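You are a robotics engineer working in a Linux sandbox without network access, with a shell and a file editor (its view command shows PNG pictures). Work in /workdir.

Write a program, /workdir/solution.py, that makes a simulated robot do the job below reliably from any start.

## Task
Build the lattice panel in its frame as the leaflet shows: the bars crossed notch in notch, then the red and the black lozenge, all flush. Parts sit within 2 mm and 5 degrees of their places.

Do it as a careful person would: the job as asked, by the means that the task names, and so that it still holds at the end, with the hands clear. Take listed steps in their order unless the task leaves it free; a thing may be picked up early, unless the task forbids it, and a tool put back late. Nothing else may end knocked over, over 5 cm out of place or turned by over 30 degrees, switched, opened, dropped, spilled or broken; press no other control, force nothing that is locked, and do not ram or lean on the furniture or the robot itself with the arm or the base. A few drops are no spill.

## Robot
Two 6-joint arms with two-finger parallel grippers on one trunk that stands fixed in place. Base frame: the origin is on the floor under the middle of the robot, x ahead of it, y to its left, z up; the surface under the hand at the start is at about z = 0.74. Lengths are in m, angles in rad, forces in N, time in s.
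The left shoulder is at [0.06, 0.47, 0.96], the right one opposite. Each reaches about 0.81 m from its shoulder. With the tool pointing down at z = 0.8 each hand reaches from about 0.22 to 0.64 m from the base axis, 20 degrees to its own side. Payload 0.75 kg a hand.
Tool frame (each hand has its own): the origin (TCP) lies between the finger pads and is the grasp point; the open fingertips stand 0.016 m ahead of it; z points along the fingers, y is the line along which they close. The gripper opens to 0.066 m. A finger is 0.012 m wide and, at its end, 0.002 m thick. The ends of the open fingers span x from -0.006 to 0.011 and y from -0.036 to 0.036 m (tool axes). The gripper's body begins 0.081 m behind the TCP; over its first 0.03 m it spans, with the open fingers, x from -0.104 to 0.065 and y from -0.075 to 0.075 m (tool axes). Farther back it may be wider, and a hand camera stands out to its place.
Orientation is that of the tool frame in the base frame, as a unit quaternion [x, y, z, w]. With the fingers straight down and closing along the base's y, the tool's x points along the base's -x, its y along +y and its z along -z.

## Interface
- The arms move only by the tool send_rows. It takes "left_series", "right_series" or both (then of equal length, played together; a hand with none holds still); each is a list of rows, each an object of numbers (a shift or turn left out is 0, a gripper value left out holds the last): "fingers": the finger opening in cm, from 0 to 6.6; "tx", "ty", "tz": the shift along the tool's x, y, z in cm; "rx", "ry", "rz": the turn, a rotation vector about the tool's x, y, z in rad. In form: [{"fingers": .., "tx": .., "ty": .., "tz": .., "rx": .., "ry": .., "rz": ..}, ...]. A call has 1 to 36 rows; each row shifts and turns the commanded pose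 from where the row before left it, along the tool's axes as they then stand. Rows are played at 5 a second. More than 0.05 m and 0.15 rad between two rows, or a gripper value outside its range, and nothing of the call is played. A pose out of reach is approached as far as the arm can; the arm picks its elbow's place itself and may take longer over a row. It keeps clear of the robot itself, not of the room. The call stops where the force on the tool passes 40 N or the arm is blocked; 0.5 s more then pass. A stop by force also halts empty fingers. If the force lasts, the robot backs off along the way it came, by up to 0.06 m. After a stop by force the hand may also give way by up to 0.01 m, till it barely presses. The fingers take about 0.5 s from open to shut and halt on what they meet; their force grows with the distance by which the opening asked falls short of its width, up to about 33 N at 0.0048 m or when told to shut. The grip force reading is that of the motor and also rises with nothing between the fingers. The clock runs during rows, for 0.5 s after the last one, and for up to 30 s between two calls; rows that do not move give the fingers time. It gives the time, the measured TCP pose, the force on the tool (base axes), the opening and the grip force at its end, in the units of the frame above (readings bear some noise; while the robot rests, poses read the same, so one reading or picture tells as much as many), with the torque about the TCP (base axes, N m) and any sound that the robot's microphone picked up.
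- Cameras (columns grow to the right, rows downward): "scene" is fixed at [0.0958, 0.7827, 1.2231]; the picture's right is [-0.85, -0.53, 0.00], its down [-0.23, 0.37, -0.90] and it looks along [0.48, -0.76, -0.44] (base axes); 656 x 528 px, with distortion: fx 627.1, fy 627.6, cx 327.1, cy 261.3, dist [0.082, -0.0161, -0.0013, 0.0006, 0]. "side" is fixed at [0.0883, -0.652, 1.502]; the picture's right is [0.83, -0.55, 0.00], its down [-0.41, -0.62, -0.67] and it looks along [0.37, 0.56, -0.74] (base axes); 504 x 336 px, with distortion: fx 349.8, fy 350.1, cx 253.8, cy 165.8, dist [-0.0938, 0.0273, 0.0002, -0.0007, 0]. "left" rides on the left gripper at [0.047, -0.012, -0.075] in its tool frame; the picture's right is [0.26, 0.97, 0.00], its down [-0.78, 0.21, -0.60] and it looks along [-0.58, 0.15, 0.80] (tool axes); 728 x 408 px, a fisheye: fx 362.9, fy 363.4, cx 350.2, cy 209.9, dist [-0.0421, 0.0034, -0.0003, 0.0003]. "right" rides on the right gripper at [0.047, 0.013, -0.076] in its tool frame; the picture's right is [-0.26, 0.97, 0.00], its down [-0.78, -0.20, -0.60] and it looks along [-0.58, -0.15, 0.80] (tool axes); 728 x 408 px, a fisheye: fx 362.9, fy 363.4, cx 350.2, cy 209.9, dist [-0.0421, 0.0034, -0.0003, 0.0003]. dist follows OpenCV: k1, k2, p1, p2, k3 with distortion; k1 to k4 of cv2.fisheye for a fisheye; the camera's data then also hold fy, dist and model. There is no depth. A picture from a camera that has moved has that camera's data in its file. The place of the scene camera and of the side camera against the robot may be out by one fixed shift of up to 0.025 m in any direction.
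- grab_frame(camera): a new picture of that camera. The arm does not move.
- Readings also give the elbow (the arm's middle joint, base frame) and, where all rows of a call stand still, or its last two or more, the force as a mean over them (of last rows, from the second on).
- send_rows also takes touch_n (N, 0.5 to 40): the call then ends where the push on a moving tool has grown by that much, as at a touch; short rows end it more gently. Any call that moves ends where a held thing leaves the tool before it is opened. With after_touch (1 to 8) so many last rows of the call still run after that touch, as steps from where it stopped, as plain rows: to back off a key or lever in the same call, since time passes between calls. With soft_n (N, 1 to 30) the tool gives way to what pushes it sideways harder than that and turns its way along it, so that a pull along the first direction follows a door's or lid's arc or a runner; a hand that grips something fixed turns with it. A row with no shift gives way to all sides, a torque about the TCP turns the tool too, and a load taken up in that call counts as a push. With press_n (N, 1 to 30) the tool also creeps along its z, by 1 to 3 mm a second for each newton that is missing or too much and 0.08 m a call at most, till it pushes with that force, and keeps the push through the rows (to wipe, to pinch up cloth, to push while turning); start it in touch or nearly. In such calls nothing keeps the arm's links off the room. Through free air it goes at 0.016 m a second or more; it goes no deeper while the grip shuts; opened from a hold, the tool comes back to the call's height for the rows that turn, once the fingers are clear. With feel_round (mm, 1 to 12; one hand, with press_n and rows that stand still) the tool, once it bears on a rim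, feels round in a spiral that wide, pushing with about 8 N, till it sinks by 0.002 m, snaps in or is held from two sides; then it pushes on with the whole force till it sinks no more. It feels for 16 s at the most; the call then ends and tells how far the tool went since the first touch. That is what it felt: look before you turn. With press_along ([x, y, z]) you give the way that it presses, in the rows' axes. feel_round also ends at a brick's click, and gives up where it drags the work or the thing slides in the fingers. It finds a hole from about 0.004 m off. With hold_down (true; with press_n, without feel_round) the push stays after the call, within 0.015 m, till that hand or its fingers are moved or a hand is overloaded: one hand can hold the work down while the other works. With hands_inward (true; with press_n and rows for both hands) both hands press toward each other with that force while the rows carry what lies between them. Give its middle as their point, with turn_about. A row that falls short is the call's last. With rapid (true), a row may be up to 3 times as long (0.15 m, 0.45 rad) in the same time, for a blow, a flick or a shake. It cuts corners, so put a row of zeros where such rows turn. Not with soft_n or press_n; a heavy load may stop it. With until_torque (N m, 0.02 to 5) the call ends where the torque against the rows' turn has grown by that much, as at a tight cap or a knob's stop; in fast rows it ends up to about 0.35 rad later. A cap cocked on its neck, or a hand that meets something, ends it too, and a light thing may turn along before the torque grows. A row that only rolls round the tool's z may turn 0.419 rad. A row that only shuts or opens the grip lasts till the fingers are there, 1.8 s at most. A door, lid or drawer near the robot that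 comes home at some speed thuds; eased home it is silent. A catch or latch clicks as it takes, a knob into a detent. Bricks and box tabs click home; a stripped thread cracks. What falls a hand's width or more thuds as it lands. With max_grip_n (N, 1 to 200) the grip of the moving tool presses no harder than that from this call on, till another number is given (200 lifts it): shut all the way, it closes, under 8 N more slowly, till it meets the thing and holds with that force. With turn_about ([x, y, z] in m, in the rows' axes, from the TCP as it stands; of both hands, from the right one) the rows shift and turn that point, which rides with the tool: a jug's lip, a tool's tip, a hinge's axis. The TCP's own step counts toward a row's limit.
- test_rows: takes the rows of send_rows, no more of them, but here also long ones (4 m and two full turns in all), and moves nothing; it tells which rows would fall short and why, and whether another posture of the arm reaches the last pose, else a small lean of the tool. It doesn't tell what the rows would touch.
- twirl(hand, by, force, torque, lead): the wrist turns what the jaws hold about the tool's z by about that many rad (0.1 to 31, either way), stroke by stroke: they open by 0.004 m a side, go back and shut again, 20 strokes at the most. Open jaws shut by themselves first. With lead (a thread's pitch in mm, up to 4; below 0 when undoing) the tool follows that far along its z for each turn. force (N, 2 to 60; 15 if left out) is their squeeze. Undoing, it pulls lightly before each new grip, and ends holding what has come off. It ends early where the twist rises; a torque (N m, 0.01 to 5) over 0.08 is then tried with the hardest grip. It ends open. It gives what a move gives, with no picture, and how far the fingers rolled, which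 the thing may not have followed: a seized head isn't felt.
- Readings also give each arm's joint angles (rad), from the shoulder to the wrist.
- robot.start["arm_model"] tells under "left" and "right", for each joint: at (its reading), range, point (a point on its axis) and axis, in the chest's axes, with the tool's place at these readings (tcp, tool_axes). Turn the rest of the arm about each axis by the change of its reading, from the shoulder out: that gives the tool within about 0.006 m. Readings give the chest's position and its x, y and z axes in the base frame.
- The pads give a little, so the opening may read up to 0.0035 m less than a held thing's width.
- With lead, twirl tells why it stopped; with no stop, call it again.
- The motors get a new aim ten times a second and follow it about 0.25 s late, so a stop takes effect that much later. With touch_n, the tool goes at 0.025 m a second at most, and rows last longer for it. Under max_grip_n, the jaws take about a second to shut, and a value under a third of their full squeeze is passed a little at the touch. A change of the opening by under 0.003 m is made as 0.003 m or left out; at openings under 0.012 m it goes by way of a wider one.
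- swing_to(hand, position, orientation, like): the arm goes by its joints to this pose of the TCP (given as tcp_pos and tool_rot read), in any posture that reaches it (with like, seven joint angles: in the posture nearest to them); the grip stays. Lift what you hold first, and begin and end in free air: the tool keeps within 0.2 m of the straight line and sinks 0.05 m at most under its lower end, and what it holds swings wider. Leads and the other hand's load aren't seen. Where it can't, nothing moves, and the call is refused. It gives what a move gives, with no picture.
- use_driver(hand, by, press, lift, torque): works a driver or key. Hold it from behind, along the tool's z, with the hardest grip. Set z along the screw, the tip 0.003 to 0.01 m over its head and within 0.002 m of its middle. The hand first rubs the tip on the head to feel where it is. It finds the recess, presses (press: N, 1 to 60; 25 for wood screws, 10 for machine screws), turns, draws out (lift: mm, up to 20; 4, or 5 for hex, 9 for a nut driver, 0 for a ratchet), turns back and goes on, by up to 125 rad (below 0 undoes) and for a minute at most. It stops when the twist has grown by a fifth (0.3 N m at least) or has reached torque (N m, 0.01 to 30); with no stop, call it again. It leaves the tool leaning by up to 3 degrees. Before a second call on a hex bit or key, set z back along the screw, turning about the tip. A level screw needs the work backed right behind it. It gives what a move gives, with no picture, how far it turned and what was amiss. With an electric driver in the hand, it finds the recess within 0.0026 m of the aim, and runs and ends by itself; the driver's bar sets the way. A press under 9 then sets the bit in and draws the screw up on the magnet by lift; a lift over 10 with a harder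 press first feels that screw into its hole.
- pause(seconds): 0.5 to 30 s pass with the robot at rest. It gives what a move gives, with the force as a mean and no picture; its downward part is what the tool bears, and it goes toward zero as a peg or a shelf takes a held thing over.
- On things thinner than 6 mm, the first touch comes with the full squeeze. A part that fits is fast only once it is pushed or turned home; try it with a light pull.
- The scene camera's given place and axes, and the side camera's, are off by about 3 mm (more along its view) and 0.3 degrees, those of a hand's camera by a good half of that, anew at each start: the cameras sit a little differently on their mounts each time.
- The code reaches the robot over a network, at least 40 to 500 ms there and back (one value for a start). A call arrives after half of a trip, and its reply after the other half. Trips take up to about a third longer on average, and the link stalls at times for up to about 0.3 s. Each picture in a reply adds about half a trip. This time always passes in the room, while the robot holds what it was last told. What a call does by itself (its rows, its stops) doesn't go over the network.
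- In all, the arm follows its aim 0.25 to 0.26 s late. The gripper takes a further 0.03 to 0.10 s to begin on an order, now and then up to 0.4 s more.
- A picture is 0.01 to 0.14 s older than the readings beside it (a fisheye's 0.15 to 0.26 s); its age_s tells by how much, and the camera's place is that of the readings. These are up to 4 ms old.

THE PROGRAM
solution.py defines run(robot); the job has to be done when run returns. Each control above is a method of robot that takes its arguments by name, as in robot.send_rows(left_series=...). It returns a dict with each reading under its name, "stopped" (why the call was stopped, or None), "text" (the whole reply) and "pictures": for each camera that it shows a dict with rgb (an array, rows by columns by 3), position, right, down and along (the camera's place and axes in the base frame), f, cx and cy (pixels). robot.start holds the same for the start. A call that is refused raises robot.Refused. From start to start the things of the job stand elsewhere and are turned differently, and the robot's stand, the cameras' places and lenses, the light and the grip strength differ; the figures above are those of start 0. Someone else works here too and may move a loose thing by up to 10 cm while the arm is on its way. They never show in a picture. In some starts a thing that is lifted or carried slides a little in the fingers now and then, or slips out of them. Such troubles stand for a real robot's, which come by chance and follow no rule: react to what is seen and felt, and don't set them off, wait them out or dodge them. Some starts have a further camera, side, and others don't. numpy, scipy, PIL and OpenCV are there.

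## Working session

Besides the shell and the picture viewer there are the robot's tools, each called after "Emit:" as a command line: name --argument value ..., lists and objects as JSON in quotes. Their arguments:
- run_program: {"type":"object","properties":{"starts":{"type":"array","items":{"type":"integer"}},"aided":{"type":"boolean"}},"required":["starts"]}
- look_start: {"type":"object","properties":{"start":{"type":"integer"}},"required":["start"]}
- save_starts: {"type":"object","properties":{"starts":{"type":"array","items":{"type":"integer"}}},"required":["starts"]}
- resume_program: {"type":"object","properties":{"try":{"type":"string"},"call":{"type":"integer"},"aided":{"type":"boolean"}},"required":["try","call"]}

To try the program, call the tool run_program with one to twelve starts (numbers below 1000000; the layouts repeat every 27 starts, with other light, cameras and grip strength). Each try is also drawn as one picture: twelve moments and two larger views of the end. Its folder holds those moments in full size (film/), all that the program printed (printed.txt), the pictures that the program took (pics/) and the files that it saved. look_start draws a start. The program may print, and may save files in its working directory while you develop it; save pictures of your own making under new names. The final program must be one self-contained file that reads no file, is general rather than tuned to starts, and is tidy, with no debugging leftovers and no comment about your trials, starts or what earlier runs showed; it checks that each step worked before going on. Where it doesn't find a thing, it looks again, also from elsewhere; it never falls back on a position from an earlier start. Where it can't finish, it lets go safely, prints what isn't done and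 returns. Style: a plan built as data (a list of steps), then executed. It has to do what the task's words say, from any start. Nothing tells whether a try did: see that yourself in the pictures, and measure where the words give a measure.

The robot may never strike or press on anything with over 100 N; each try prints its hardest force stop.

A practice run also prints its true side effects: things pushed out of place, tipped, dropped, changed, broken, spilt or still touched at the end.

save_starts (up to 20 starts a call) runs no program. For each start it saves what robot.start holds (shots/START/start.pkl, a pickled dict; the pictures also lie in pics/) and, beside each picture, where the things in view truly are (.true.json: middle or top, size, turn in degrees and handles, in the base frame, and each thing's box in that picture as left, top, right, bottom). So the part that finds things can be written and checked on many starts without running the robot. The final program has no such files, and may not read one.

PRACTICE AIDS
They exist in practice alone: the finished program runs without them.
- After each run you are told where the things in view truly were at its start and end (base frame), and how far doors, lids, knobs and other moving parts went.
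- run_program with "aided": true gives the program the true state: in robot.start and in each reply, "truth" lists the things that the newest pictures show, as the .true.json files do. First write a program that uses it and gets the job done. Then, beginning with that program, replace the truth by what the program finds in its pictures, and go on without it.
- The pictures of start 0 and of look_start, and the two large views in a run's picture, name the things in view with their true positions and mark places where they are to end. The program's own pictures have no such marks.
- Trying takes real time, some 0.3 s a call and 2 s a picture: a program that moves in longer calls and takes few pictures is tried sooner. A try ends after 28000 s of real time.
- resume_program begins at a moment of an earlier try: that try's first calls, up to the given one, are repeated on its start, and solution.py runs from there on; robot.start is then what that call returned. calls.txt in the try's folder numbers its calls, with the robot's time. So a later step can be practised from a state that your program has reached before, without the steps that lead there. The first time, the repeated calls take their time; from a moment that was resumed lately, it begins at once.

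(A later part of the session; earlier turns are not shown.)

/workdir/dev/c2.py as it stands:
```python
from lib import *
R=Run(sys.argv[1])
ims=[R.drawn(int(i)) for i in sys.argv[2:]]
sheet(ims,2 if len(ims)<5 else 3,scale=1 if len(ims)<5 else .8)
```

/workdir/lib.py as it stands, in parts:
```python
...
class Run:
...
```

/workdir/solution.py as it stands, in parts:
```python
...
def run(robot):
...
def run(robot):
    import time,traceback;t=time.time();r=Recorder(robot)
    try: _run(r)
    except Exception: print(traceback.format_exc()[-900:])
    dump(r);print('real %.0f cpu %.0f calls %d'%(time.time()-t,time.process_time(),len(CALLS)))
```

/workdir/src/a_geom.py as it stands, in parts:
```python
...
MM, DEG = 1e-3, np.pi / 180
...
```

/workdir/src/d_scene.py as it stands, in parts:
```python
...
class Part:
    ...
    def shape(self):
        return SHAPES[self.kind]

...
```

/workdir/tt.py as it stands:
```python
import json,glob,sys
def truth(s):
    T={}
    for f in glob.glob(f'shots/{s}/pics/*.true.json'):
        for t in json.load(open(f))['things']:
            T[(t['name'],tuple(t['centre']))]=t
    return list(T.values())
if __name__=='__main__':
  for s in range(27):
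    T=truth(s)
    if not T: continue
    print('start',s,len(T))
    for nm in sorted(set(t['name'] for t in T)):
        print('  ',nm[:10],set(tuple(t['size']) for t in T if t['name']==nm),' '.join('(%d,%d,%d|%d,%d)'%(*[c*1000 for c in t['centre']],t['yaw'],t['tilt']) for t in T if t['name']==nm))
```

```bash
cd /workdir && ./r dev/l1.py 013_start13 | awk '$3!="frame" && $3!="reach" && $3!="height"' | cut -c1-130 | sed -n '4,400p' | awk '!($3=="loose" && $5>0.75) && !($3=="held" && $7==1)' | head -150
```

```text
43 0s step == bring the frame within reach
43 0s shift [0. 0. 0.] 5.2 5.2
43 0s step == fit lower bar 1
43 0s pick left bar (439 274 755|167) tip [29. -0.  2.] lean -5 cost 0.2 open 23
50 83s insert left slot 0 cost 0.2 lean 4
62 0s slot sup [80. 70. 73.] seen 0.86 ends [ 0.1 -0.7]
62 0s step == fit lower bar 2
62 0s pick left bar (448 308 756|167) tip [29. -0.  2.] lean 0 cost 0.1 open 23
68 112s insert left slot 1 cost 0.1 lean 0
79 0s slot sup [81. 78. 73.] seen 0.86 ends [-0.3 -0.7]
79 0s step == fit lower bar 3
79 0s pick left bar (432 241 755|167) tip [29. -0.  2.] lean 0 cost 0.1 open 23
85 139s insert left slot 2 cost 0.1 lean 0
99 0s slot sup [83. 80. 76.] seen 0.86 ends [-0.2 -1.3]
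99 0s step == fit upper bar 1
99 0s pick left bar (462 375 756|167) tip [-29.  -0.   2.] lean 19 cost 2.2 open 23
105 177s insert left slot 3 cost 1.0 lean -19
116 0s slot sup [94. 93. 86.] seen 0.86 ends [-0.6  0. ]
116 0s step == fit upper bar 2
116 0s pick left bar (455 341 756|167) tip [29.  0.  2.] lean 0 cost 0.0 open 23
123 211s insert left slot 4 cost 0.0 lean 0
131 230s insert left slot 4 cost 0.0 lean 3
133 0s held sup 0.75 tries 30 [-0.2  0.1 -2.7 -0.2  5.4  0.5]
140 249s insert left slot 4 cost 0.0 lean 8
150 269s set_down left(602 600 750|14)
156 280s left [ 2.7 -0.1  3.5  0.1 -0.9  0.2]
157 282s pick left bar (604 600 750|15) tip [-29.   0.   2.] lean 0 cost 0.0 open 23
163 291s insert left slot 4 cost 0.0 lean 0
172 314s insert left slot 4 cost 0.1 lean 0
174 0s held sup 0.67 tries 30 [ 0.   0.4  0.3 -0.2  0.8 -0.1]
182 334s insert left slot 4 cost 0.0 lean 0
191 353s set_down left(506 580 750|14)
197 364s left [ 0.6 -0.7  2.4 -0.2 -0.3  0. ]
198 366s pick left bar (506 579 750|15) tip [-29.   0.   2.] lean 5 cost 0.0 open 23
204 375s insert left slot 4 cost 0.0 lean 5
213 397s insert left slot 4 cost 0.0 lean 4
222 416s insert left slot 4 cost 0.0 lean 5
224 0s held sup 0.82 tries 30 [ 6.2  0.7 -2.3  0.1  6.1  0.4]
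231 436s set_down left(602 600 750|14)
237 447s left [ 2.9  0.3  3.4 -0.  -0.3  0. ]
238 448s pick left bar (604 601 750|15) tip [-29.  -0.   2.] lean 5 cost 0.0 open 23
244 457s insert left slot 4 cost 0.0 lean 5
254 481s insert left slot 4 cost 0.0 lean 4
263 500s insert left slot 4 cost 0.0 lean 6
265 0s held sup 0.91 tries 30 [ 5.9  0.8 -1.9  0.1  6.1  0.3]
272 520s set_down left(602 600 750|14)
278 531s left [ 3.4  1.2  3.3  0.1 -1.   0.3]
279 533s trouble == the part does not go in
309 0s stock bar2(587 594 750|15) bar2(470 406 756|167) red0(337 -191 749|69) red0(443 -511 749|130) red0(512 -389 755|0) red0(410
309 0s step == fit upper bar 2
309 0s pick left bar (587 594 750|15) tip [-29.  -0.   2.] lean 5 cost 0.1 open 23
316 587s insert left slot 4 cost 0.1 lean 4
325 609s insert left slot 4 cost 0.2 lean 2
327 0s trouble == the frame is not where it was
329 615s set_down left(474 180 750|-15)
335 624s left [ 2.5 -0.8  0.1 -0.2 -0.4 -0.1]
363 0s stock bar2(469 407 755|167) bar2(473 177 749|165) red0(337 -191 749|69) red0(444 -512 749|130) red0(513 -389 755|0) red0(41
363 0s step == fit upper bar 2
363 0s pick left bar (473 177 749|165) tip [29. -0.  2.] lean -5 cost 0.0 open 23
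370 675s insert left slot 4 cost 0.0 lean 4
382 0s slot sup [100.  97.  86.] seen 0.72 ends [ 0.1 -0. ]
382 0s step == fit upper bar 3
382 0s pick left bar (469 407 755|167) tip [29. -0.  2.] lean 0 cost 0.0 open 23
388 702s insert left slot 5 cost 0.0 lean 0
400 0s slot sup [99. 96. 58.] seen 0.69 ends [-0.7 -0.3]
400 0s step == fit red slat 1
400 0s pick right red (513 -389 755|0) tip [-4.   0.   0.5] lean 0 cost 4.5 open 22
407 733s set_down right(282 -139 749|90)
409 0s held sup 0.86 tries 30 [ 1.5 -0.3 -4.1  0.2 -0.7  0. ]
413 744s left [ 1.  -1.5 -2.7 -0.1 -0.3 -0.2]
414 745s pick left red (283 -138 749|89) tip [ 4.  -0.   0.5] lean -20 cost 1.5 open 14
422 762s insert left slot 6 cost 0.0 lean 20
424 0s held sup 0.69 tries 30 [-0.5 -0.1 -0.9 -0.   1.1 -0.5]
433 0s slot sup [67. 55.  3.] seen 0.74 ends [-0.2 -0.2]
433 0s step == fit red slat 2
433 0s pick right red (412 -357 755|0) tip [-4.   0.   0.5] lean 0 cost 0.1 open 22
440 791s insert right slot 7 cost 0.1 lean 0
452 0s slot sup [89. 91.  0.] seen 1.00 ends [-0.5 -0.5]
452 0s step == fit red slat 3
452 0s pick right red (337 -191 749|69) tip [-4.  -0.   0.5] lean 5 cost 0.0 open 22
458 820s insert right slot 8 cost 0.0 lean 4
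470 0s slot sup [85. 92.  2.] seen 1.00 ends [-0.2 -0.2]
470 0s step == fit red slat 4
470 0s pick right red (444 -512 749|130) tip [ 4.  -0.   0.5] lean -5 cost 0.0 open 22
476 848s insert right slot 9 cost 0.0 lean 5
487 0s slot sup [85. 98.  0.] seen 0.95 ends [2.  1.9]
487 0s step == fit black slat 1
487 0s pick right black (677 -375 749|52) tip [-4.  -0.   0.5] lean 35 cost 4.2 open 22
489 0s loose sup 0.48 score 0.68 [-2.4 -1.8  0.   0.   0.   0.6] (0, 0)
493 876s set_down right(314 180 749|75)
495 0s held sup 0.67 tries 30 [ 1.7  0.1 -1.2 -0.2  0.5  0.1]
499 888s left [ 0.  -0.1  1.1 -0.  -0.1 -0.1]
500 890s pick left black (314 180 749|74) tip [4.  0.  0.5] lean -15 cost 0.5 open 22
503 0s loose sup 0.65 score 0.94 [-0.3  1.1  0.  -0.  -0.  -0.7] (0, 0)
507 906s insert left slot 10 cost 0.0 lean 15
519 0s slot sup [40. 45. 51.] seen 0.84 ends [9.6 9.6]
519 0s step == fit black slat 2
519 0s pick right black (590 -506 749|41) tip [-4.   0.   0.5] lean 35 cost 4.0 open 22
522 0s loose sup 0.52 score 0.68 [-2.7  1.   0.   0.1  0.   0.3] (0, 0)
526 939s set_down right(314 180 749|75)
528 0s held sup 0.63 tries 30 [-0.3  0.  -1.2 -0.5  0.   0.1]
532 951s left [ 1.1 -0.7  1.5  0.  -0.4 -0.2]
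533 953s pick left black (314 180 749|74) tip [ 4.  -0.   0.5] lean 0 cost 0.2 open 22
540 969s insert left slot 11 cost 0.0 lean 0
551 0s slot sup [87. 96.  4.] seen 1.00 ends [2.4 2.3]
551 0s step == fit black slat 3
551 0s pick right black (412 -391 755|0) tip [-4.   0.   0.5] lean 0 cost 0.1 open 22
554 0s loose sup 0.55 score 0.91 [-0.6  0.3 -0.1  0.  -0.  -0.7] (0, 0)
559 1000s insert right slot 12 cost 0.1 lean 0
570 1025s insert right slot 12 cost 0.1 lean 1
572 0s held sup 0.91 tries 30 [-0.6 -0.5 -1.2  0.  20.8 -0.3]
580 1049s insert right slot 12 cost 0.1 lean 21
582 0s held sup 0.53 tries 30 [-1.6 -0.3  2.2  0.3 21.2 -0. ]
590 1074s set_down right(618 -520 749|-60)
592 0s held sup 0.57 tries 30 [-0.5  0.   0.4  0.1 22.  -0.1]
596 1085s left [ 0.2  3.2 -0.4 -0.3 -0.1  0.5]
597 1086s pick right black (513 -355 755|0) tip [-4.   0.   0.5] lean 0 cost 0.1 open 22
599 0s loose sup 0.38 score 0.84 [-3.1 -0.8  0.  -0.1 -0.   2.5] (0, 0)
599 0s trouble == a black slat is not where it was
630 0s stock bla0(311 -382 749|42) bla0(363 -446 749|145) bla1(277 -239 743|86) bla0(588 -171 749|10) bla0(618 -512 749|121) bla0(
630 0s step == fit black slat 3
630 0s pick right black (513 -357 755|0) tip [-4.  -0.   0.5] lean 0 cost 0.1 open 22
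632 0s loose sup 0.70 score 0.87 [-2.7  1.  -0.2  0.   0.  -0.1] (0, 0)
636 1143s insert right slot 12 cost 0.1 lean 0
646 1165s insert right slot 12 cost 0.1 lean 0
648 0s held sup 0.59 tries 30 [  6.2  -0.3   1.7   0.2 -12.3  -0.3]
657 0s slot sup [5. 9. 7.] seen 1.00 ends [-0.3 -0.3]
657 0s step == fit black slat 4
657 0s pick right black (618 -512 749|121) tip [4.  0.  0.5] lean 0 cost 0.1 open 22
664 1192s insert right slot 13 cost 0.1 lean 0
676 0s slot sup [4. 4. 2.] seen 1.00 ends [-0.7 -0.7]
676 0s step == fit black slat 5
676 0s pick right black (588 -171 749|10) tip [-4.  -0.   0.5] lean 15 cost 0.3 open 22
678 0s loose sup 0.31 score 0.90 [-1.  -0.2 -0.1  0.1  0.1  1. ] (0, 0)
678 0s trouble == a black slat is not where it was
709 0s stock bla0(311 -382 749|42) bla0(362 -446 749|145) bla0(276 -234 749|86) bla0(588 -171 749|10)
709 0s step == fit black slat 5
709 0s pick right black (588 -171 749|10) tip [-4.   0.   0.5] lean 14 cost 0.3 open 22
711 0s loose sup 0.34 score 0.91 [-0.8 -0.8 -0.   0.1  0.   0. ] (0, 0)
711 0s trouble == a black slat is not where it was
742 0s stock bla0(311 -382 749|42) bla0(362 -446 749|144) bla1(278 -237 743|86) bla0(587 -171 749|10)
742 0s step == fit black slat 5
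742 0s pick right black (587 -171 749|10) tip [-4.   0.   0.5] lean 15 cost 0.3 open 22
744 0s loose sup 0.38 score 0.90 [-0.4 -0.1  0.1  0.1  0.  -0.3] (0, 0)
744 0s trouble == a black slat is not where it was
775 0s stock bla0(311 -382 749|42) bla1(277 -237 743|87) bla0(362 -445 749|145) bla0(588 -170 749|10)
775 0s step == fit black slat 5
775 0s pick right black (588 -170 749|10) tip [-4.  -0.   0.5] lean 15 cost 0.3 open 22
777 0s loose sup 0.27 score 0.89 [-0.4 -0.8 -0.1  0.1  0.1  0.3] (0, 0)
777 0s trouble == a black slat is not where it was
```

View /workdir/runs/013_start13/film.png

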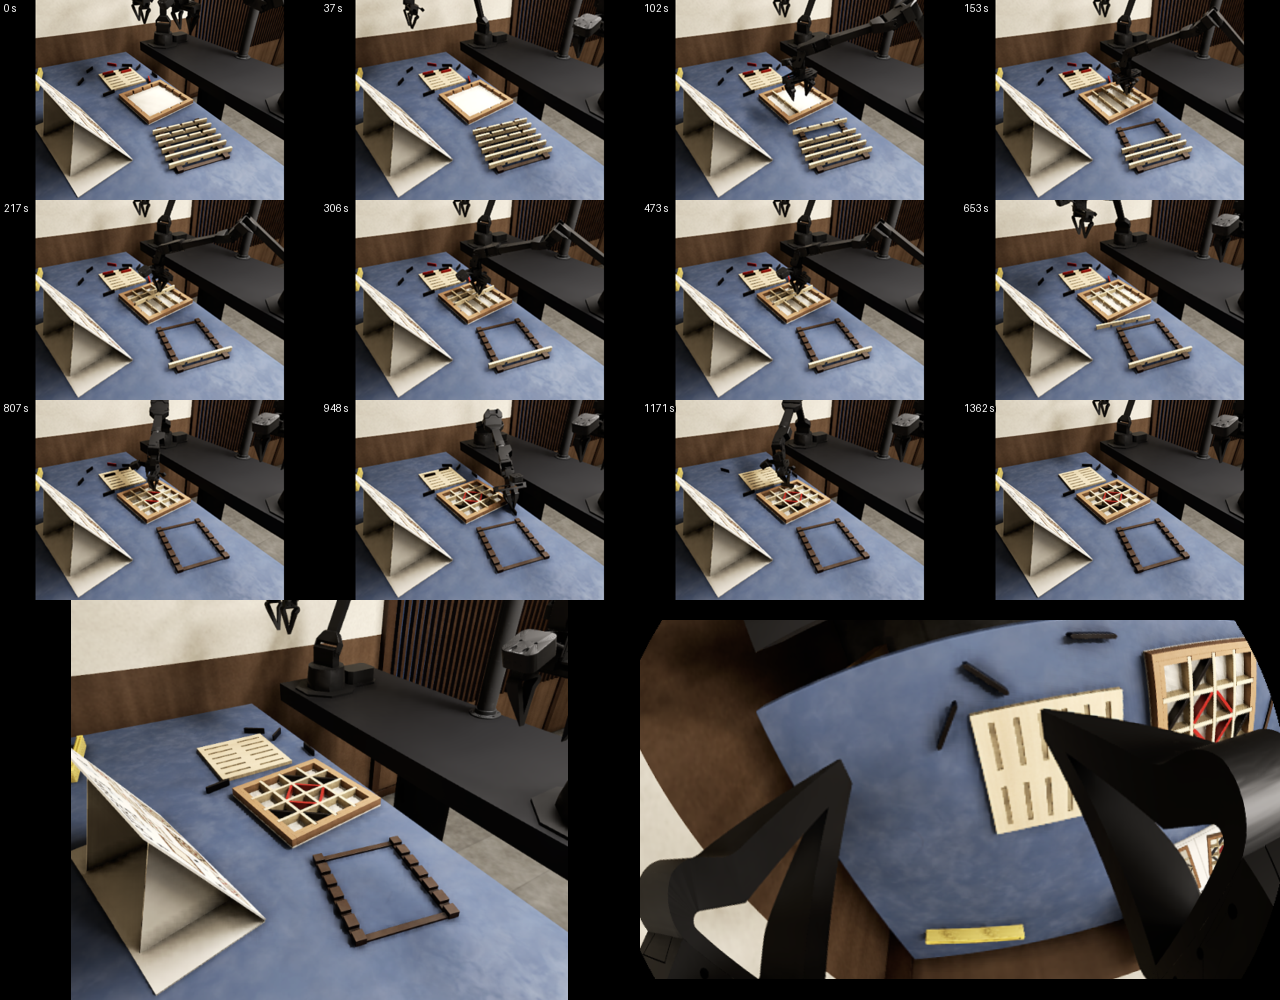

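```bash
cd /workdir && ./r dev/l1.py 013_start13 122 147 | cut -c1-100; ./r dev/l1.py 013_start13 163 190 | cut -c1-100;  ./r dev/l1.py 013_start13 370 400 | cut -c1-100; ./r dev/c2.py 013_start13 125 133 489 599 657 678
```

```text
123 211s insert left slot 4 cost 0.0 lean 0
125 0s held sup 0.77 tries 1 [-0.3 -0.3 -2.3  0.6  2.9 -0.5]
125 0s frame sup 0.96 seen 0.23 [ 0.4  1.5 -0.2  0.1 -0.1  0.1]
126 216s height [-1.3 -0.3 22.6  0.1  0.2 -0.1]
127 218s height [-0.6 -0.3 17.1  0.2  0.  -0.3]
128 221s height [ 0.2 -1.6 17.  -0.4 -0.3  0. ]
129 224s height [ 0.9 -1.9 16.8 -0.6 -0.5 -0.1]
130 228s height [ 1.7 -2.1 16.6 -0.7 -0.7  0.1]
131 230s insert left slot 4 cost 0.0 lean 3
133 0s held sup 0.75 tries 30 [-0.2  0.1 -2.7 -0.2  5.4  0.5]
133 0s frame sup 0.96 seen 0.22 [ 0.6  0.6 -0.4  0.1 -0.   0.2]
134 234s height [-1.2 -0.4 22.6  0.   0.2  0. ]
135 236s height [-0.6 -0.4 16.5  0.1 -0.1  0.2]
136 237s height [ 1.5 -2.1 12.8 -0.6 -0.8  0.3]
137 241s height [ 1.5 -1.7 12.6 -0.5 -0.4  0.4]
138 244s height [ 2.  -2.  12.7 -0.3 -0.5  0.2]
139 247s height [ 2.6 -1.9 12.6 -0.8 -0.6  0.5]
140 249s insert left slot 4 cost 0.0 lean 8
142 0s held sup 0.78 tries 1 [-0.   0.3 -0.3  0.1  1.  -0.2]
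142 0s frame sup 0.97 seen 0.22 [ 0.4 -0.3 -0.4  0.   0.   0. ]
144 254s height [-0.7 -0.5 21.6  0.1 -0.1  0. ]
145 256s height [-1.3  0.3 12.9  0.  -0.2 -0.1]
146 257s height [ 0.5 -1.7 12.4 -0.4 -0.6 -0.2]
147 261s height [ 1.1 -1.9 12.3 -0.4 -0.4 -0.1]
163 291s insert left slot 4 cost 0.0 lean 0
165 0s held sup 0.81 tries 1 [-0.3  0.7  0.8 -0.8 -0.1  0.1]
165 0s frame sup 0.97 seen 0.23 [ 0.8 -1.9 -0.2  0.  -0.1  0.1]
166 298s height [-0.6 -1.  23.7 -0.1  0.  -0.1]
167 300s height [-0.5  0.9 11.9  0.3  0.1 -0.1]
168 302s height [ 0.6 -0.6 10.4 -0.2 -0.1 -0. ]
169 305s height [ 1.6 -1.  10.8 -0.4 -0.3  0. ]
170 308s height [ 1.8 -0.9 10.7 -0.6 -0.6  0.1]
171 311s height [ 2.8 -2.7 10.4 -0.4 -0.5  0.3]
172 314s insert left slot 4 cost 0.1 lean 0
174 0s held sup 0.67 tries 30 [ 0.   0.4  0.3 -0.2  0.8 -0.1]
174 0s frame sup 0.96 seen 0.23 [ 1.3 -1.8 -0.5  0.  -0.1  0.2]
176 319s height [ 0.1 -1.8 23.2 -0.2 -0.4  0.2]
177 321s height [-0.9 -0.4 12.3 -0.1 -0.1 -0.1]
178 323s height [ 0.4 -1.5 11.1 -0.2 -0.1 -0.1]
179 326s height [ 0.5 -1.4 11.4 -0.4 -0.3 -0.2]
180 329s height [ 0.9 -1.7 11.3 -0.2 -0.3 -0.2]
181 332s height [ 1.6 -1.6 11.1 -0.4 -0.2  0. ]
182 334s insert left slot 4 cost 0.0 lean 0
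184 0s held sup 0.72 tries 1 [ 0.1  0.4 -0.1 -0.2  1.2 -0.2]
184 0s frame sup 0.97 seen 0.22 [ 0.7 -0.8 -0.4  0.  -0.   0.1]
185 338s height [ 0.1 -0.6 22.3  0.1 -0.  -0.2]
186 340s height [ 0.7 -0.2 13.2 -0.1 -0.2  0.1]
187 342s height [ 1.5 -1.2 11.1 -0.4 -0.3 -0. ]
188 345s height [ 1.6 -1.3 11.4 -0.5 -0.4 -0.2]
189 348s height [ 2.  -1.4 11.3 -0.6 -0.6 -0.2]
190 351s height [ 2.3 -1.8 11.  -0.2 -0.2 -0.2]
370 675s insert left slot 4 cost 0.0 lean 4
372 0s held sup 0.90 tries 1 [ 0.1  0.1 -0.5 -0.1  1.5 -0.3]
372 0s frame sup 0.96 seen 0.22 [ 0.9  1.9 -0.1  0.1 -0.  -0.1]
374 681s height [ 1.2  1.1 22.   0.1  0.1  0.2]
375 682s height [ 0.5 -0.3 12.2 -0.2 -0.1 -0.1]
376 684s height [ 1.2 -0.4 -0.8 -0.3 -0.2 -0.1]
377 685s height [ 2.4 -2.4 -1.1 -0.4 -0.3 -0.1]
382 0s frame sup 0.98 seen 0.60 [ 1.1 -1.9 -0.8  0.  -0.   0. ]
382 0s slot sup [100.  97.  86.] seen 0.72 ends [ 0.1 -0. ]
382 0s step == fit upper bar 3
382 0s pick left bar (469 407 755|167) tip [29. -0.  2.] lean 0 cost 0.0 open 23
384 0s loose sup 0.99 score 0.98 [ 1.1  1.  -0.2  0.2 -0.1  0.2] (2, 2)
386 700s reach [ 0.3 -0.8 -0.7 -0.1 -0.3  0.1]
388 702s insert left slot 5 cost 0.0 lean 0
390 0s held sup 0.87 tries 1 [ 0.4  0.3  1.  -0.4 -0.3 -0.2]
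390 0s frame sup 0.99 seen 0.18 [ 0.9  0.5  0.  -0.  -0.   0.1]
392 709s height [ 1.   1.  23.3 -0.1 -0.2  0.1]
393 711s height [ 0.8  0.4 13.2 -0.2 -0.   0.2]
394 713s height [ 0.9  0.6 -2.   0.1 -0.1  0. ]
395 714s height [ 1.4 -0.4 -2.1 -0.  -0.2 -0.1]
400 0s frame sup 0.90 seen 0.60 [-0.3 -0.4 -0.4  0.1 -0.  -0. ]
400 0s slot sup [99. 96. 58.] seen 0.69 ends [-0.7 -0.3]
400 0s step == fit red slat 1
400 0s pick right red (513 -389 755|0) tip [-4.   0.   0.5] lean 0 cost 4.5 open 22
```

View /workdir/v/a.png

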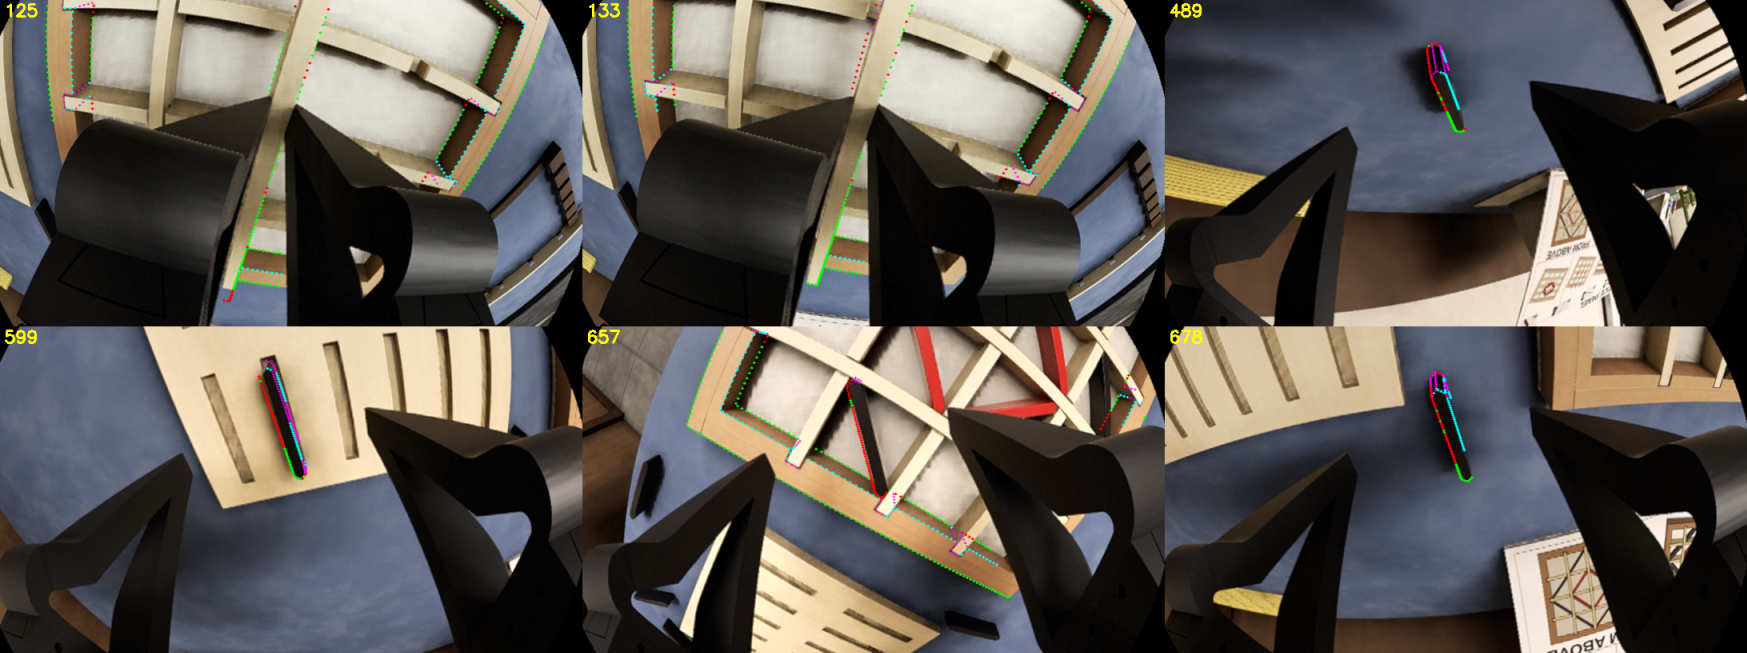

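```bash
cd /workdir && cat > dev/f1.py <<'E'
from lib import *
np.set_printoptions(precision=1,suppress=True,linewidth=200)
for d in sorted(glob.glob('runs/'+sys.argv[1])):
    R=Run(os.path.basename(d));last=None;out={'bar':[],'slat':[]}
    for n in R.notes:
        if n['tag']=='pick': last=n
        if n['tag']=='held' and last:
            s=n['step'];out['bar' if n['shape']=='bar' else 'slat'].append('%s%.0f,%.0f|%.0f'%('?' if n['support']<.6 else '',s[0]/MM,s[2]/MM,s[4]/DEG));last=None
    g=[c['out']['left_grip_force'] for c in R.calls if 'out' in c and 0.004<c['out'].get('left_grip_width',0)<0.009]
    print(d[5:],'grip %.0f'%np.median(g),'\n  bars',' '.join(out['bar']),'\n  slats',' '.join(out['slat']))
E
./r dev/f1.py '013*'; ./r dev/l1.py 013_start16 | grep -A22 -B3 'fit red slat 4' | cut -c1-150 | head -90
```

```text
013_start11 grip 22 
  bars 0,-0|1 -0,1|-1 -0,1|-1 -1,-0|-0 0,0|1 0,0|0 
  slats 1,0|0 -1,-1|2 0,1|0 -2,-1|3 0,0|0 1,0|-0 1,-1|1 -0,1|0 1,-2|2 -0,-1|1 -0,-0|1 -1,0|1 1,0|-0 0,0|-0 -1,-0|1 -4,2|8
013_start13 grip 33 
  bars -0,1|-1 0,1|-1 0,1|-1 0,0|-0 -0,-2|3 -0,1|-0 0,1|-1 -0,1|-1 0,2|-2 0,-0|1 0,1|-0 
  slats 1,-4|-1 -1,-1|1 -0,-1|0 -0,-0|-0 1,-1|-0 2,-1|1 0,-0|-0 -0,-1|0 1,-1|0 -0,-1|0 -2,-1|1 -0,-1|0
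013_start15 grip 29 
  bars -0,0|-0 ?0,1|-1 
  slats 
013_start16 grip 21 
  bars -0,0|-0 -0,-0|1 -1,0|0 0,0|-0 1,-0|-0 -0,1|0 -0,1|-0 
  slats 1,-0|-1 1,-1|1 0,-0|-1 -0,-0|2 0,0|1 0,-0|1 1,-1|0 -1,-0|1 -0,-1|-1 0,-2|2 0,-1|0 0,-0|1 0,1|1 0,-1|0 2,-1|1 0,0|-1
013_start18 grip 23 
  bars 0,0|-0 0,1|-1 1,1|-0 0,0|-0 0,0|-0 0,0|-0 
  slats 1,-1|1 -0,1|-0 -1,-1|1 -0,1|1 -1,0|0 6,-3|1 1,1|-1 0,-4|1 0,0|1 -0,0|1 0,-0|1 1,-0|0 1,-1|0 0,1|0
013_start6 grip 26 
  bars -1,-2|2 
  slats 
245 413s height [ 4.1  0.4 -3.4 -0.2 -1.   0.1]
250 0s frame sup 0.96 seen 0.38 [-0.3 -0.1 -0.3 -0.1  0.   0. ]
250 0s slot sup [96. 82. 23.] seen 0.74 ends [1.1 1.2]
250 0s step == fit red slat 4
250 0s pick right red (328 -426 743|65) tip [-18.   -0.   -2.5] lean 15 cost 8.7 open 34
252 0s loose sup 1.00 score 1.00 [ 2.   0.8 -0.   0.  -0.  -0.5] (1, 1)
254 428s reach [-0.6  0.9  1.5  0.  -0.2 -0.2]
258 0s held sup 0.89 tries 1 [ 0.4  0.1 -0.4  0.   1.3  0.2]
260 0s offered sup 0.92 seen 0.00 [-0.6 -1.6  2.4  0.3  0.3  0.6]
262 441s reach [-2.2  2.2  0.2  0.3  0.   0.1]
267 0s held sup 0.85 tries 1 [-0.4  0.3  0.5 -0.6 -1.3  0.2]
267 0s set_down left(314 120 749|75)
270 0s held sup 0.47 tries 30 [ 0.3  0.2  0.6 -0.5  0.   0.1]
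274 461s left [-0.9 -2.  -0.3 -0.2  0.1  0.1]
275 462s trouble == no such part is in sight and within reach
305 0s frame sup 1.00 seen 0.52 [ 0.9  0.7 -0.2  0.   0.   0.2]
305 0s frame sup 0.96 seen 0.57 [ 2.5 -0.5 -0.3 -0.  -0.   0.1]
305 0s stock red0(314 118 749|76) bla0(324 -104 749|83) bla0(306 -265 749|40) bla0(449 -433 749|0) bla0(627 -325 749|63) bla0(316 -175 749|165) bla0(4
305 0s step == fit red slat 4
305 0s pick right red (314 118 749|76) tip [-4.  -0.   0.5] lean 20 cost 0.3 open 22
307 0s loose sup 0.89 score 0.96 [ 2.7 -0.9 -0.3 -0.   0.  -0. ] (0, 0)
309 511s reach [-0.2  0.8 -1.7 -0.1  0.1  0.2]
311 513s insert right slot 9 cost 0.0 lean 19
313 0s held sup 0.84 tries 1 [ 1.   0.  -0.7  0.   0.4  0.1]
313 0s frame sup 0.98 seen 0.27 [ 1.9 -0.8  0.  -0.1 -0.  -0.1]
315 519s height [ 0.9 -0.7 22.5 -0.3 -0.1  0.1]
316 520s height [-0.5  1.  12.2 -0.   0.1 -0.1]
317 522s height [ 1.1  0.5 -0.4 -0.  -0.1  0.1]
318 523s height [ 4.   0.8 -2.3 -0.1 -1.1  0. ]
323 0s frame sup 0.99 seen 0.49 [ 0.6 -0.1 -0.4 -0.1 -0.  -0.1]
323 0s slot sup [87. 89.  3.] seen 0.73 ends [-0.2 -0.1]
323 0s step == fit black slat 1
323 0s pick left black (324 -104 749|83) tip [ 4.  -0.   0.5] lean -25 cost 0.9 open 22
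326 0s loose sup 0.85 score 0.84 [ 0.7 -0.6 -0.2  0.1  0.1 -0.4] (0, 0)
328 542s reach [ 0.2 -0.  -0.1 -0.1 -0.2  0.2]
330 545s insert left slot 10 cost 0.4 lean 24
332 0s held sup 0.83 tries 1 [-0.7  0.3 -0.2 -0.1  1.  -0.2]
332 0s frame sup 0.97 seen 0.22 [-0.6  1.1  0.4 -0.   0.   0.2]
334 552s height [-0.5 -0.3 23.3  0.1  0.2  0. ]
335 553s height [-1.  -0.6 11.  -0.1  0.   0. ]
336 555s height [ 1.9 -0.7 -0.4  0.  -0.2 -0.1]
```

```bash
cd /workdir && cat > dev/replay.py <<'E'
from lib import *
R=Run(sys.argv[1]);n=int(sys.argv[2])
c=R.calls[n]
def clean(a): return {k:[{x:float(y) for x,y in r.items()} for r in v] for k,v in a.items()}
open('solution.py','w').write("def run(robot):\n    r=robot.send_rows(**%r)\n    print(r['stopped'],r['clock'])\n"%clean(c['args']))
print(len(c['args']['left_series']));print(np.array([[r.get(k,0) for k in ('tx','ty','tz','rx','ry','rz')] for r in c['args']['left_series']])[:12])
E
./r dev/replay.py 013_start6 67; sed -n 64,70p runs/013_start6/calls.txt | cut -c1-200;  cut -c1-100 runs/010_start6/calls.txt | tail -5
```

```text
23
[[-0.29 -0.08 -2.32  0.   -0.    0.  ]
 [-0.11  0.03 -0.94 -0.    0.   -0.  ]
 [ 0.74 -0.4   1.17 -0.02  0.02  0.05]
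 [ 0.37 -1.27 -0.05  0.01  0.    0.1 ]
 [ 0.29 -1.53 -0.05  0.01  0.    0.11]
 [ 0.11 -1.55 -0.08  0.01  0.    0.11]
 [-0.07 -1.55 -0.09  0.01  0.    0.11]
 [-0.24 -1.54 -0.08  0.01  0.    0.11]
 [-0.42 -1.5  -0.06  0.01  0.    0.12]
 [-0.58 -1.44 -0.03  0.01  0.    0.12]
 [-0.74 -1.36 -0.01  0.01 -0.    0.12]
 [-0.9  -1.27  0.02  0.01 -0.    0.12]]
64 123.7 s send_rows
65 125.5 s send_rows
66 126.6 s send_rows
67 128.2 s send_rows
68 131.3 s send_rows
69 132.5 s send_rows
70 135.2 s send_rows
78 105.7 s send_rows
79 107.6 s send_rows
80 108.7 s send_rows
81 109.9 s send_rows
82 111.0 s send_rows
```

Emit:
resume_program --try "013_start6" --call 67 --aided true

```text
start 6: the program ran to its end; ended at 132 s after 1 calls; force stops 0; side effects: none; picture: runs/014_start6/film.png
truly, at the start (base frame, m): 
truly, at the end (base frame, m): lattice frame middle [0.459, 0.016, 0.752], turned -179.0 degrees; notched lattice bar middle [0.493, 0.35, 0.756], turned -3.0 degrees; notched lattice bar middle [0.493, 0.316, 0.756], turned -3.0 degrees; notched lattice bar middle [0.494, 0.282, 0.756], turned -3.0 degrees; notched lattice bar middle [0.483, 0.226, 0.762], turned -3.0 degrees; notched lattice bar middle [0.492, 0.213, 0.756], turned -3.0 degrees; notched lattice bar middle [0.517, 0.017, 0.754], turned -89.0 degrees; red lacquered slat middle [0.36, -0.152, 0.749], turned 24.0 degrees; red lacquered slat middle [0.524, -0.513, 0.749], turned -132.0 degrees; red lacquered slat middle [0.57, -0.159, 0.749], turned 6.0 degrees; red lacquered slat middle [0.468, -0.446, 0.749], turned -164.0 degrees; black lacquered slat middle [0.408, -0.215, 0.755], turned 0.0 degrees; black lacquered slat middle [0.369, -0.517, 0.749], turned 62.0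 degrees; black lacquered slat middle [0.595, -0.468, 0.749], turned 62.0 degrees; black lacquered slat middle [0.329, -0.377, 0.749], turned -134.0 degrees; black lacquered slat middle [0.63, -0.262, 0.749], turned -125.0 degrees
stopped in row 10 (left hand): the held thing left the tool; the commanded pose is now the measured one 131.6
```

```bash
cd /workdir && ls runs/014_start6/film; cat > dev/film.py <<'E'
import cv2,glob,sys,numpy as np
fs=sorted(glob.glob(f'runs/{sys.argv[1]}/film/*.png'))
x0,y0,x1,y1=map(int,sys.argv[2:6]) if len(sys.argv)>5 else (0,0,9999,9999)
ims=[cv2.imread(f) for f in fs];ims=[i for i in ims if i.shape==ims[0].shape][:12]
ims=[i[y0:y1,x0:x1] for i in ims];ims+=[ims[0]*0]*(12-len(ims))
im=np.vstack([np.hstack(ims[k:k+4]) for k in (0,4,8)]);s=1600/im.shape[1]
cv2.imwrite('v/a.png',cv2.resize(im,None,fx=s,fy=s,interpolation=cv2.INTER_CUBIC))
E
python3 dev/film.py 014_start6 40 220 440 500
```

```text
00_0s.png
01_10s.png
02_16s.png
03_28s.png
04_42s.png
05_47s.png
06_60s.png
07_84s.png
08_100s.png
09_112s.png
10_121s.png
11_132s.png
```

View /workdir/v/a.png

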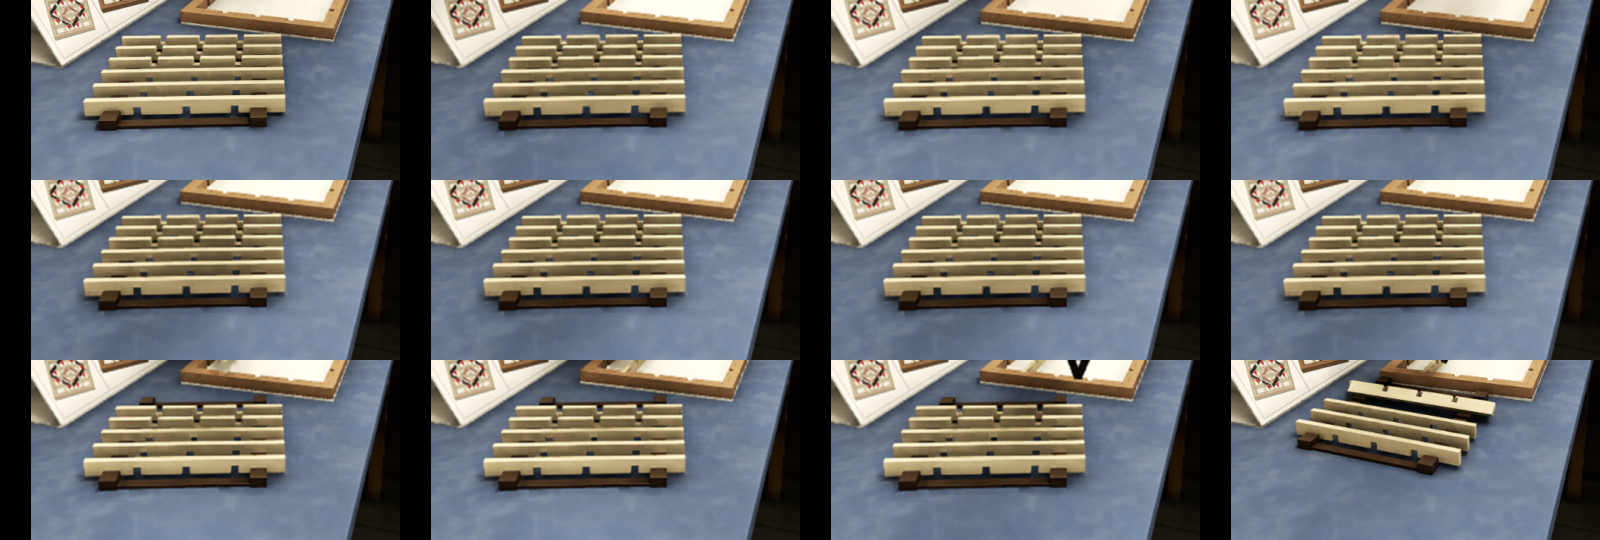

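```bash
cd /workdir && cat > dev/replay.py <<'E'
from lib import *
R=Run(sys.argv[1]);n=int(sys.argv[2])
c=R.calls[n]
rows=[{x:float(y) for x,y in r.items()} for r in c['args']['left_series']]
open('solution.py','w').write("""def run(robot):
    rows=%r
    robot.grab_frame(camera='scene');robot.grab_frame(camera='left')
    for a,b in ((0,3),(3,4),(4,6),(6,8),(8,11)):
        r=robot.send_rows(left_series=rows[a:b])
        print(r['stopped'],r['clock'],r['left_tcp_pos'],r['left_grip_width'],r['left_grip_force'])
        robot.grab_frame(camera='scene');robot.grab_frame(camera='left')
"""%rows)
E
./r dev/replay.py 013_start6 67
```

```text
(no output)
```

Emit:
resume_program --try "013_start6" --call 67 --aided true

```text
start 6: the program ran to its end; ended at 139 s after 17 calls; force stops 0; side effects: none; picture: runs/015_start6/film.png
truly, at the start (base frame, m): 
truly, at the end (base frame, m): lattice frame middle [0.459, 0.016, 0.752], turned -179.0 degrees; notched lattice bar middle [0.454, 0.397, 0.756], turned 18.0 degrees; notched lattice bar middle [0.464, 0.364, 0.756], turned 18.0 degrees; notched lattice bar middle [0.475, 0.332, 0.756], turned 18.0 degrees; notched lattice bar middle [0.48, 0.305, 0.758], turned 18.0 degrees; notched lattice bar middle [0.496, 0.268, 0.756], turned 18.0 degrees; notched lattice bar middle [0.517, 0.017, 0.754], turned -89.0 degrees; red lacquered slat middle [0.36, -0.152, 0.749], turned 24.0 degrees; red lacquered slat middle [0.524, -0.513, 0.749], turned -132.0 degrees; red lacquered slat middle [0.57, -0.159, 0.749], turned 6.0 degrees; red lacquered slat middle [0.468, -0.446, 0.749], turned -164.0 degrees; black lacquered slat middle [0.408, -0.215, 0.755], turned 0.0 degrees; black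 lacquered slat middle [0.369, -0.517, 0.749], turned 62.0 degrees; black lacquered slat middle [0.595, -0.468, 0.749], turned 62.0 degrees; black lacquered slat middle [0.329, -0.377, 0.749], turned -134.0 degrees; black lacquered slat middle [0.63, -0.262, 0.749], turned -125.0 degrees
stopped in row 3 (left hand): the held thing left the tool; the commanded pose is now the measured one 130.9 [0.4603, 0.2841, 0.8195] 0.0 20.3
None 132.6 [0.4599, 0.2719, 0.8214] 0.0 20.1
None 134.4 [0.4587, 0.2409, 0.822] 0.0 19.8
None 136.2 [0.4592, 0.2096, 0.8228] 0.0 20.7
None 138.3 [0.4586, 0.1646, 0.8239] 0.0 20.3
```

```bash
cd /workdir && ls runs/015_start6/pics | grep png | tail -14; python3 - <<'E'
import cv2,glob,numpy as np
fs=sorted(glob.glob('/workdir/runs/015_start6/pics/*.png'))[-12:]
a=[cv2.resize(cv2.imread(f)[250:480,20:430],(728,408)) for f in fs[0:4:2]];b=[cv2.imread(f) for f in fs[1:4:2]]
cv2.imwrite('/workdir/v/a.png',np.vstack([np.hstack(a),np.hstack(b)]))
E
```

```text
086_scene.png
087_left.png
089_scene.png
090_left.png
092_scene.png
093_left.png
095_scene.png
096_left.png
098_scene.png
099_left.png
101_scene.png
102_left.png
```

View /workdir/v/a.png

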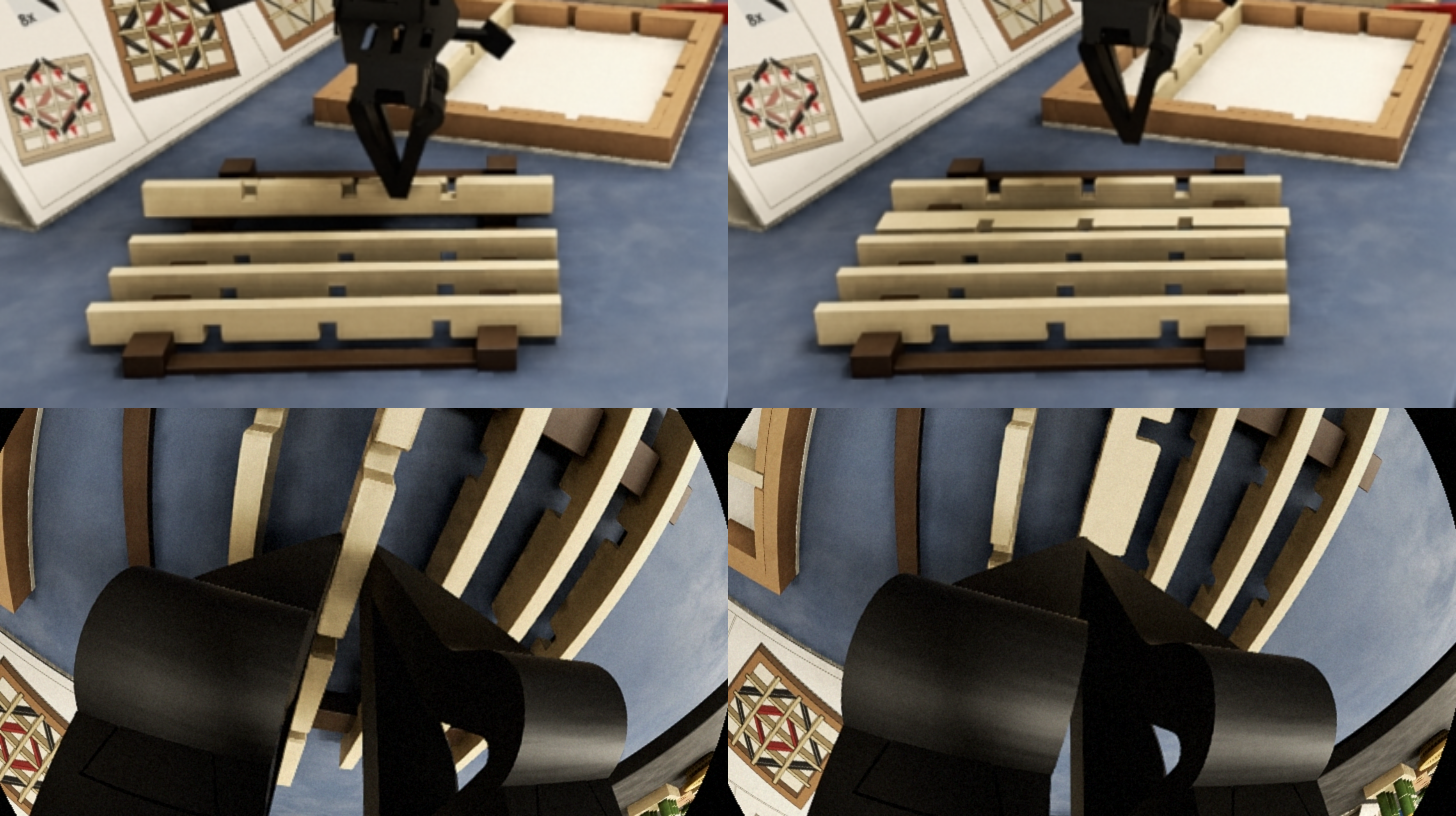

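```bash
cd /workdir && cat > dev/replay.py <<'E'
from lib import *
R=Run(sys.argv[1]);n=int(sys.argv[2])
L=lambda c:[{x:float(y) for x,y in r.items()} for r in c['args']['left_series']]
open('solution.py','w').write("""def run(robot):
    def go(rows):
        r=robot.send_rows(left_series=rows)
        print(r['stopped'],r['clock'],r['left_tcp_pos'],r['left_grip_width'],r['left_grip_force'])
    go([dict(tz=.4),dict(tz=.4),{}])
    go(%r)
    go(%r)
    robot.grab_frame(camera='scene');robot.grab_frame(camera='left')
    go([dict(tz=-.8)]+%r)
    robot.grab_frame(camera='scene');robot.grab_frame(camera='left')
    go([dict(tz=-.8)]*3)
    robot.pause(seconds=3)
    robot.grab_frame(camera='scene');robot.grab_frame(camera='left')
"""%(L(R.calls[n]),L(R.calls[n+1]),L(R.calls[n+2])[:3]))
E
./r dev/replay.py 013_start6 65; cat > dev/pp.py <<'E'
import cv2,glob,numpy as np,sys
n=int(sys.argv[2]);fs=sorted(glob.glob(f'/workdir/runs/{sys.argv[1]}/pics/*.png'))[-2*n:]
a=[cv2.resize(cv2.imread(f)[250:480,20:430],(728,408)) for f in fs[0::2]];b=[cv2.imread(f) for f in fs[1::2]]
im=np.vstack([np.hstack(a),np.hstack(b)]);s=min(1,1500/im.shape[1])
cv2.imwrite('/workdir/v/a.png',cv2.resize(im,None,fx=s,fy=s,interpolation=cv2.INTER_AREA))
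E
```

```text
(no output)
```

Emit:
resume_program --try "013_start6" --call 65 --aided true

```text
start 6: the program ran to its end; ended at 138 s after 12 calls; force stops 0; side effects: lattice bar3 is still touched; picture: runs/016_start6/film.png
truly, at the start (base frame, m): 
truly, at the end (base frame, m): lattice frame middle [0.459, 0.016, 0.752], turned -179.0 degrees; notched lattice bar middle [0.455, 0.394, 0.756], turned 17.0 degrees; notched lattice bar middle [0.465, 0.361, 0.756], turned 17.0 degrees; notched lattice bar middle [0.475, 0.329, 0.756], turned 17.0 degrees; notched lattice bar middle [0.48, 0.293, 0.806], turned 17.0 degrees; notched lattice bar middle [0.495, 0.264, 0.756], turned 17.0 degrees; notched lattice bar middle [0.517, 0.017, 0.754], turned -89.0 degrees; red lacquered slat middle [0.36, -0.152, 0.749], turned 24.0 degrees; red lacquered slat middle [0.524, -0.513, 0.749], turned -132.0 degrees; red lacquered slat middle [0.57, -0.159, 0.749], turned 6.0 degrees; red lacquered slat middle [0.468, -0.446, 0.749], turned -164.0 degrees; black lacquered slat middle [0.408, -0.215, 0.755], turned 0.0 degrees; black lacquered slat middle [0.369, -0.517, 0.749], turned 62.0 degrees; black lacquered slat middle [0.595, -0.468, 0.749], turned 62.0 degrees; black lacquered slat middle [0.329, -0.377, 0.749], turned -134.0 degrees; black lacquered slat middle [0.63, -0.262, 0.749], turned -125.0 degrees
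None 126.8 [0.4607, 0.2896, 0.7653] 0.0228 0.1
None 128.0 [0.4608, 0.2908, 0.7648] 0.0073 26.0
None 129.5 [0.463, 0.2899, 0.7804] 0.0073 26.0
None 131.8 [0.4615, 0.2871, 0.8193] 0.0073 25.8
None 133.8 [0.4557, 0.2853, 0.8315] 0.0073 26.1
```

```bash
cd /workdir && python3 dev/pp.py 016_start6 3
```

```text
(no output)
```

View /workdir/v/a.png

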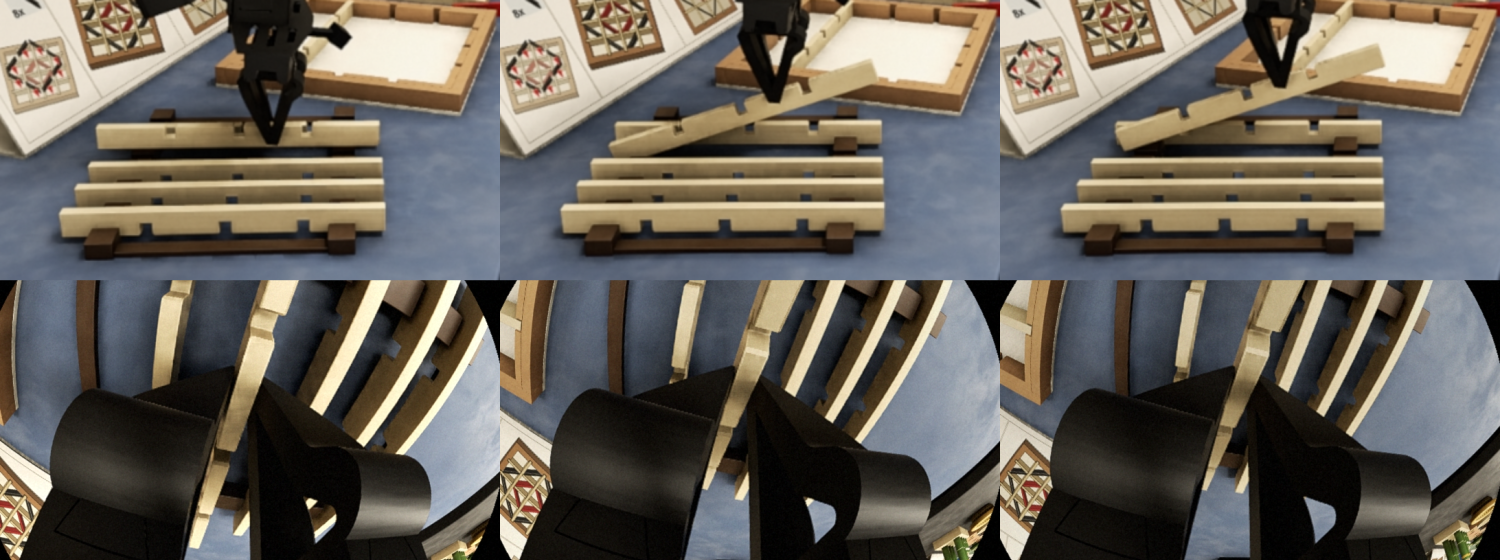

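```bash
cd /workdir && sed -i 's/go(\[dict(tz=.4),dict(tz=.4),{}\])/go([dict(tz=.4,tx=-.9),dict(tz=.55,tx=-.9),{}])/' solution.py && grep -n "tx=-" solution.py | cut -c1-100
```

```text
5:    go([dict(tz=.4,tx=-.9),dict(tz=.55,tx=-.9),{}])
```

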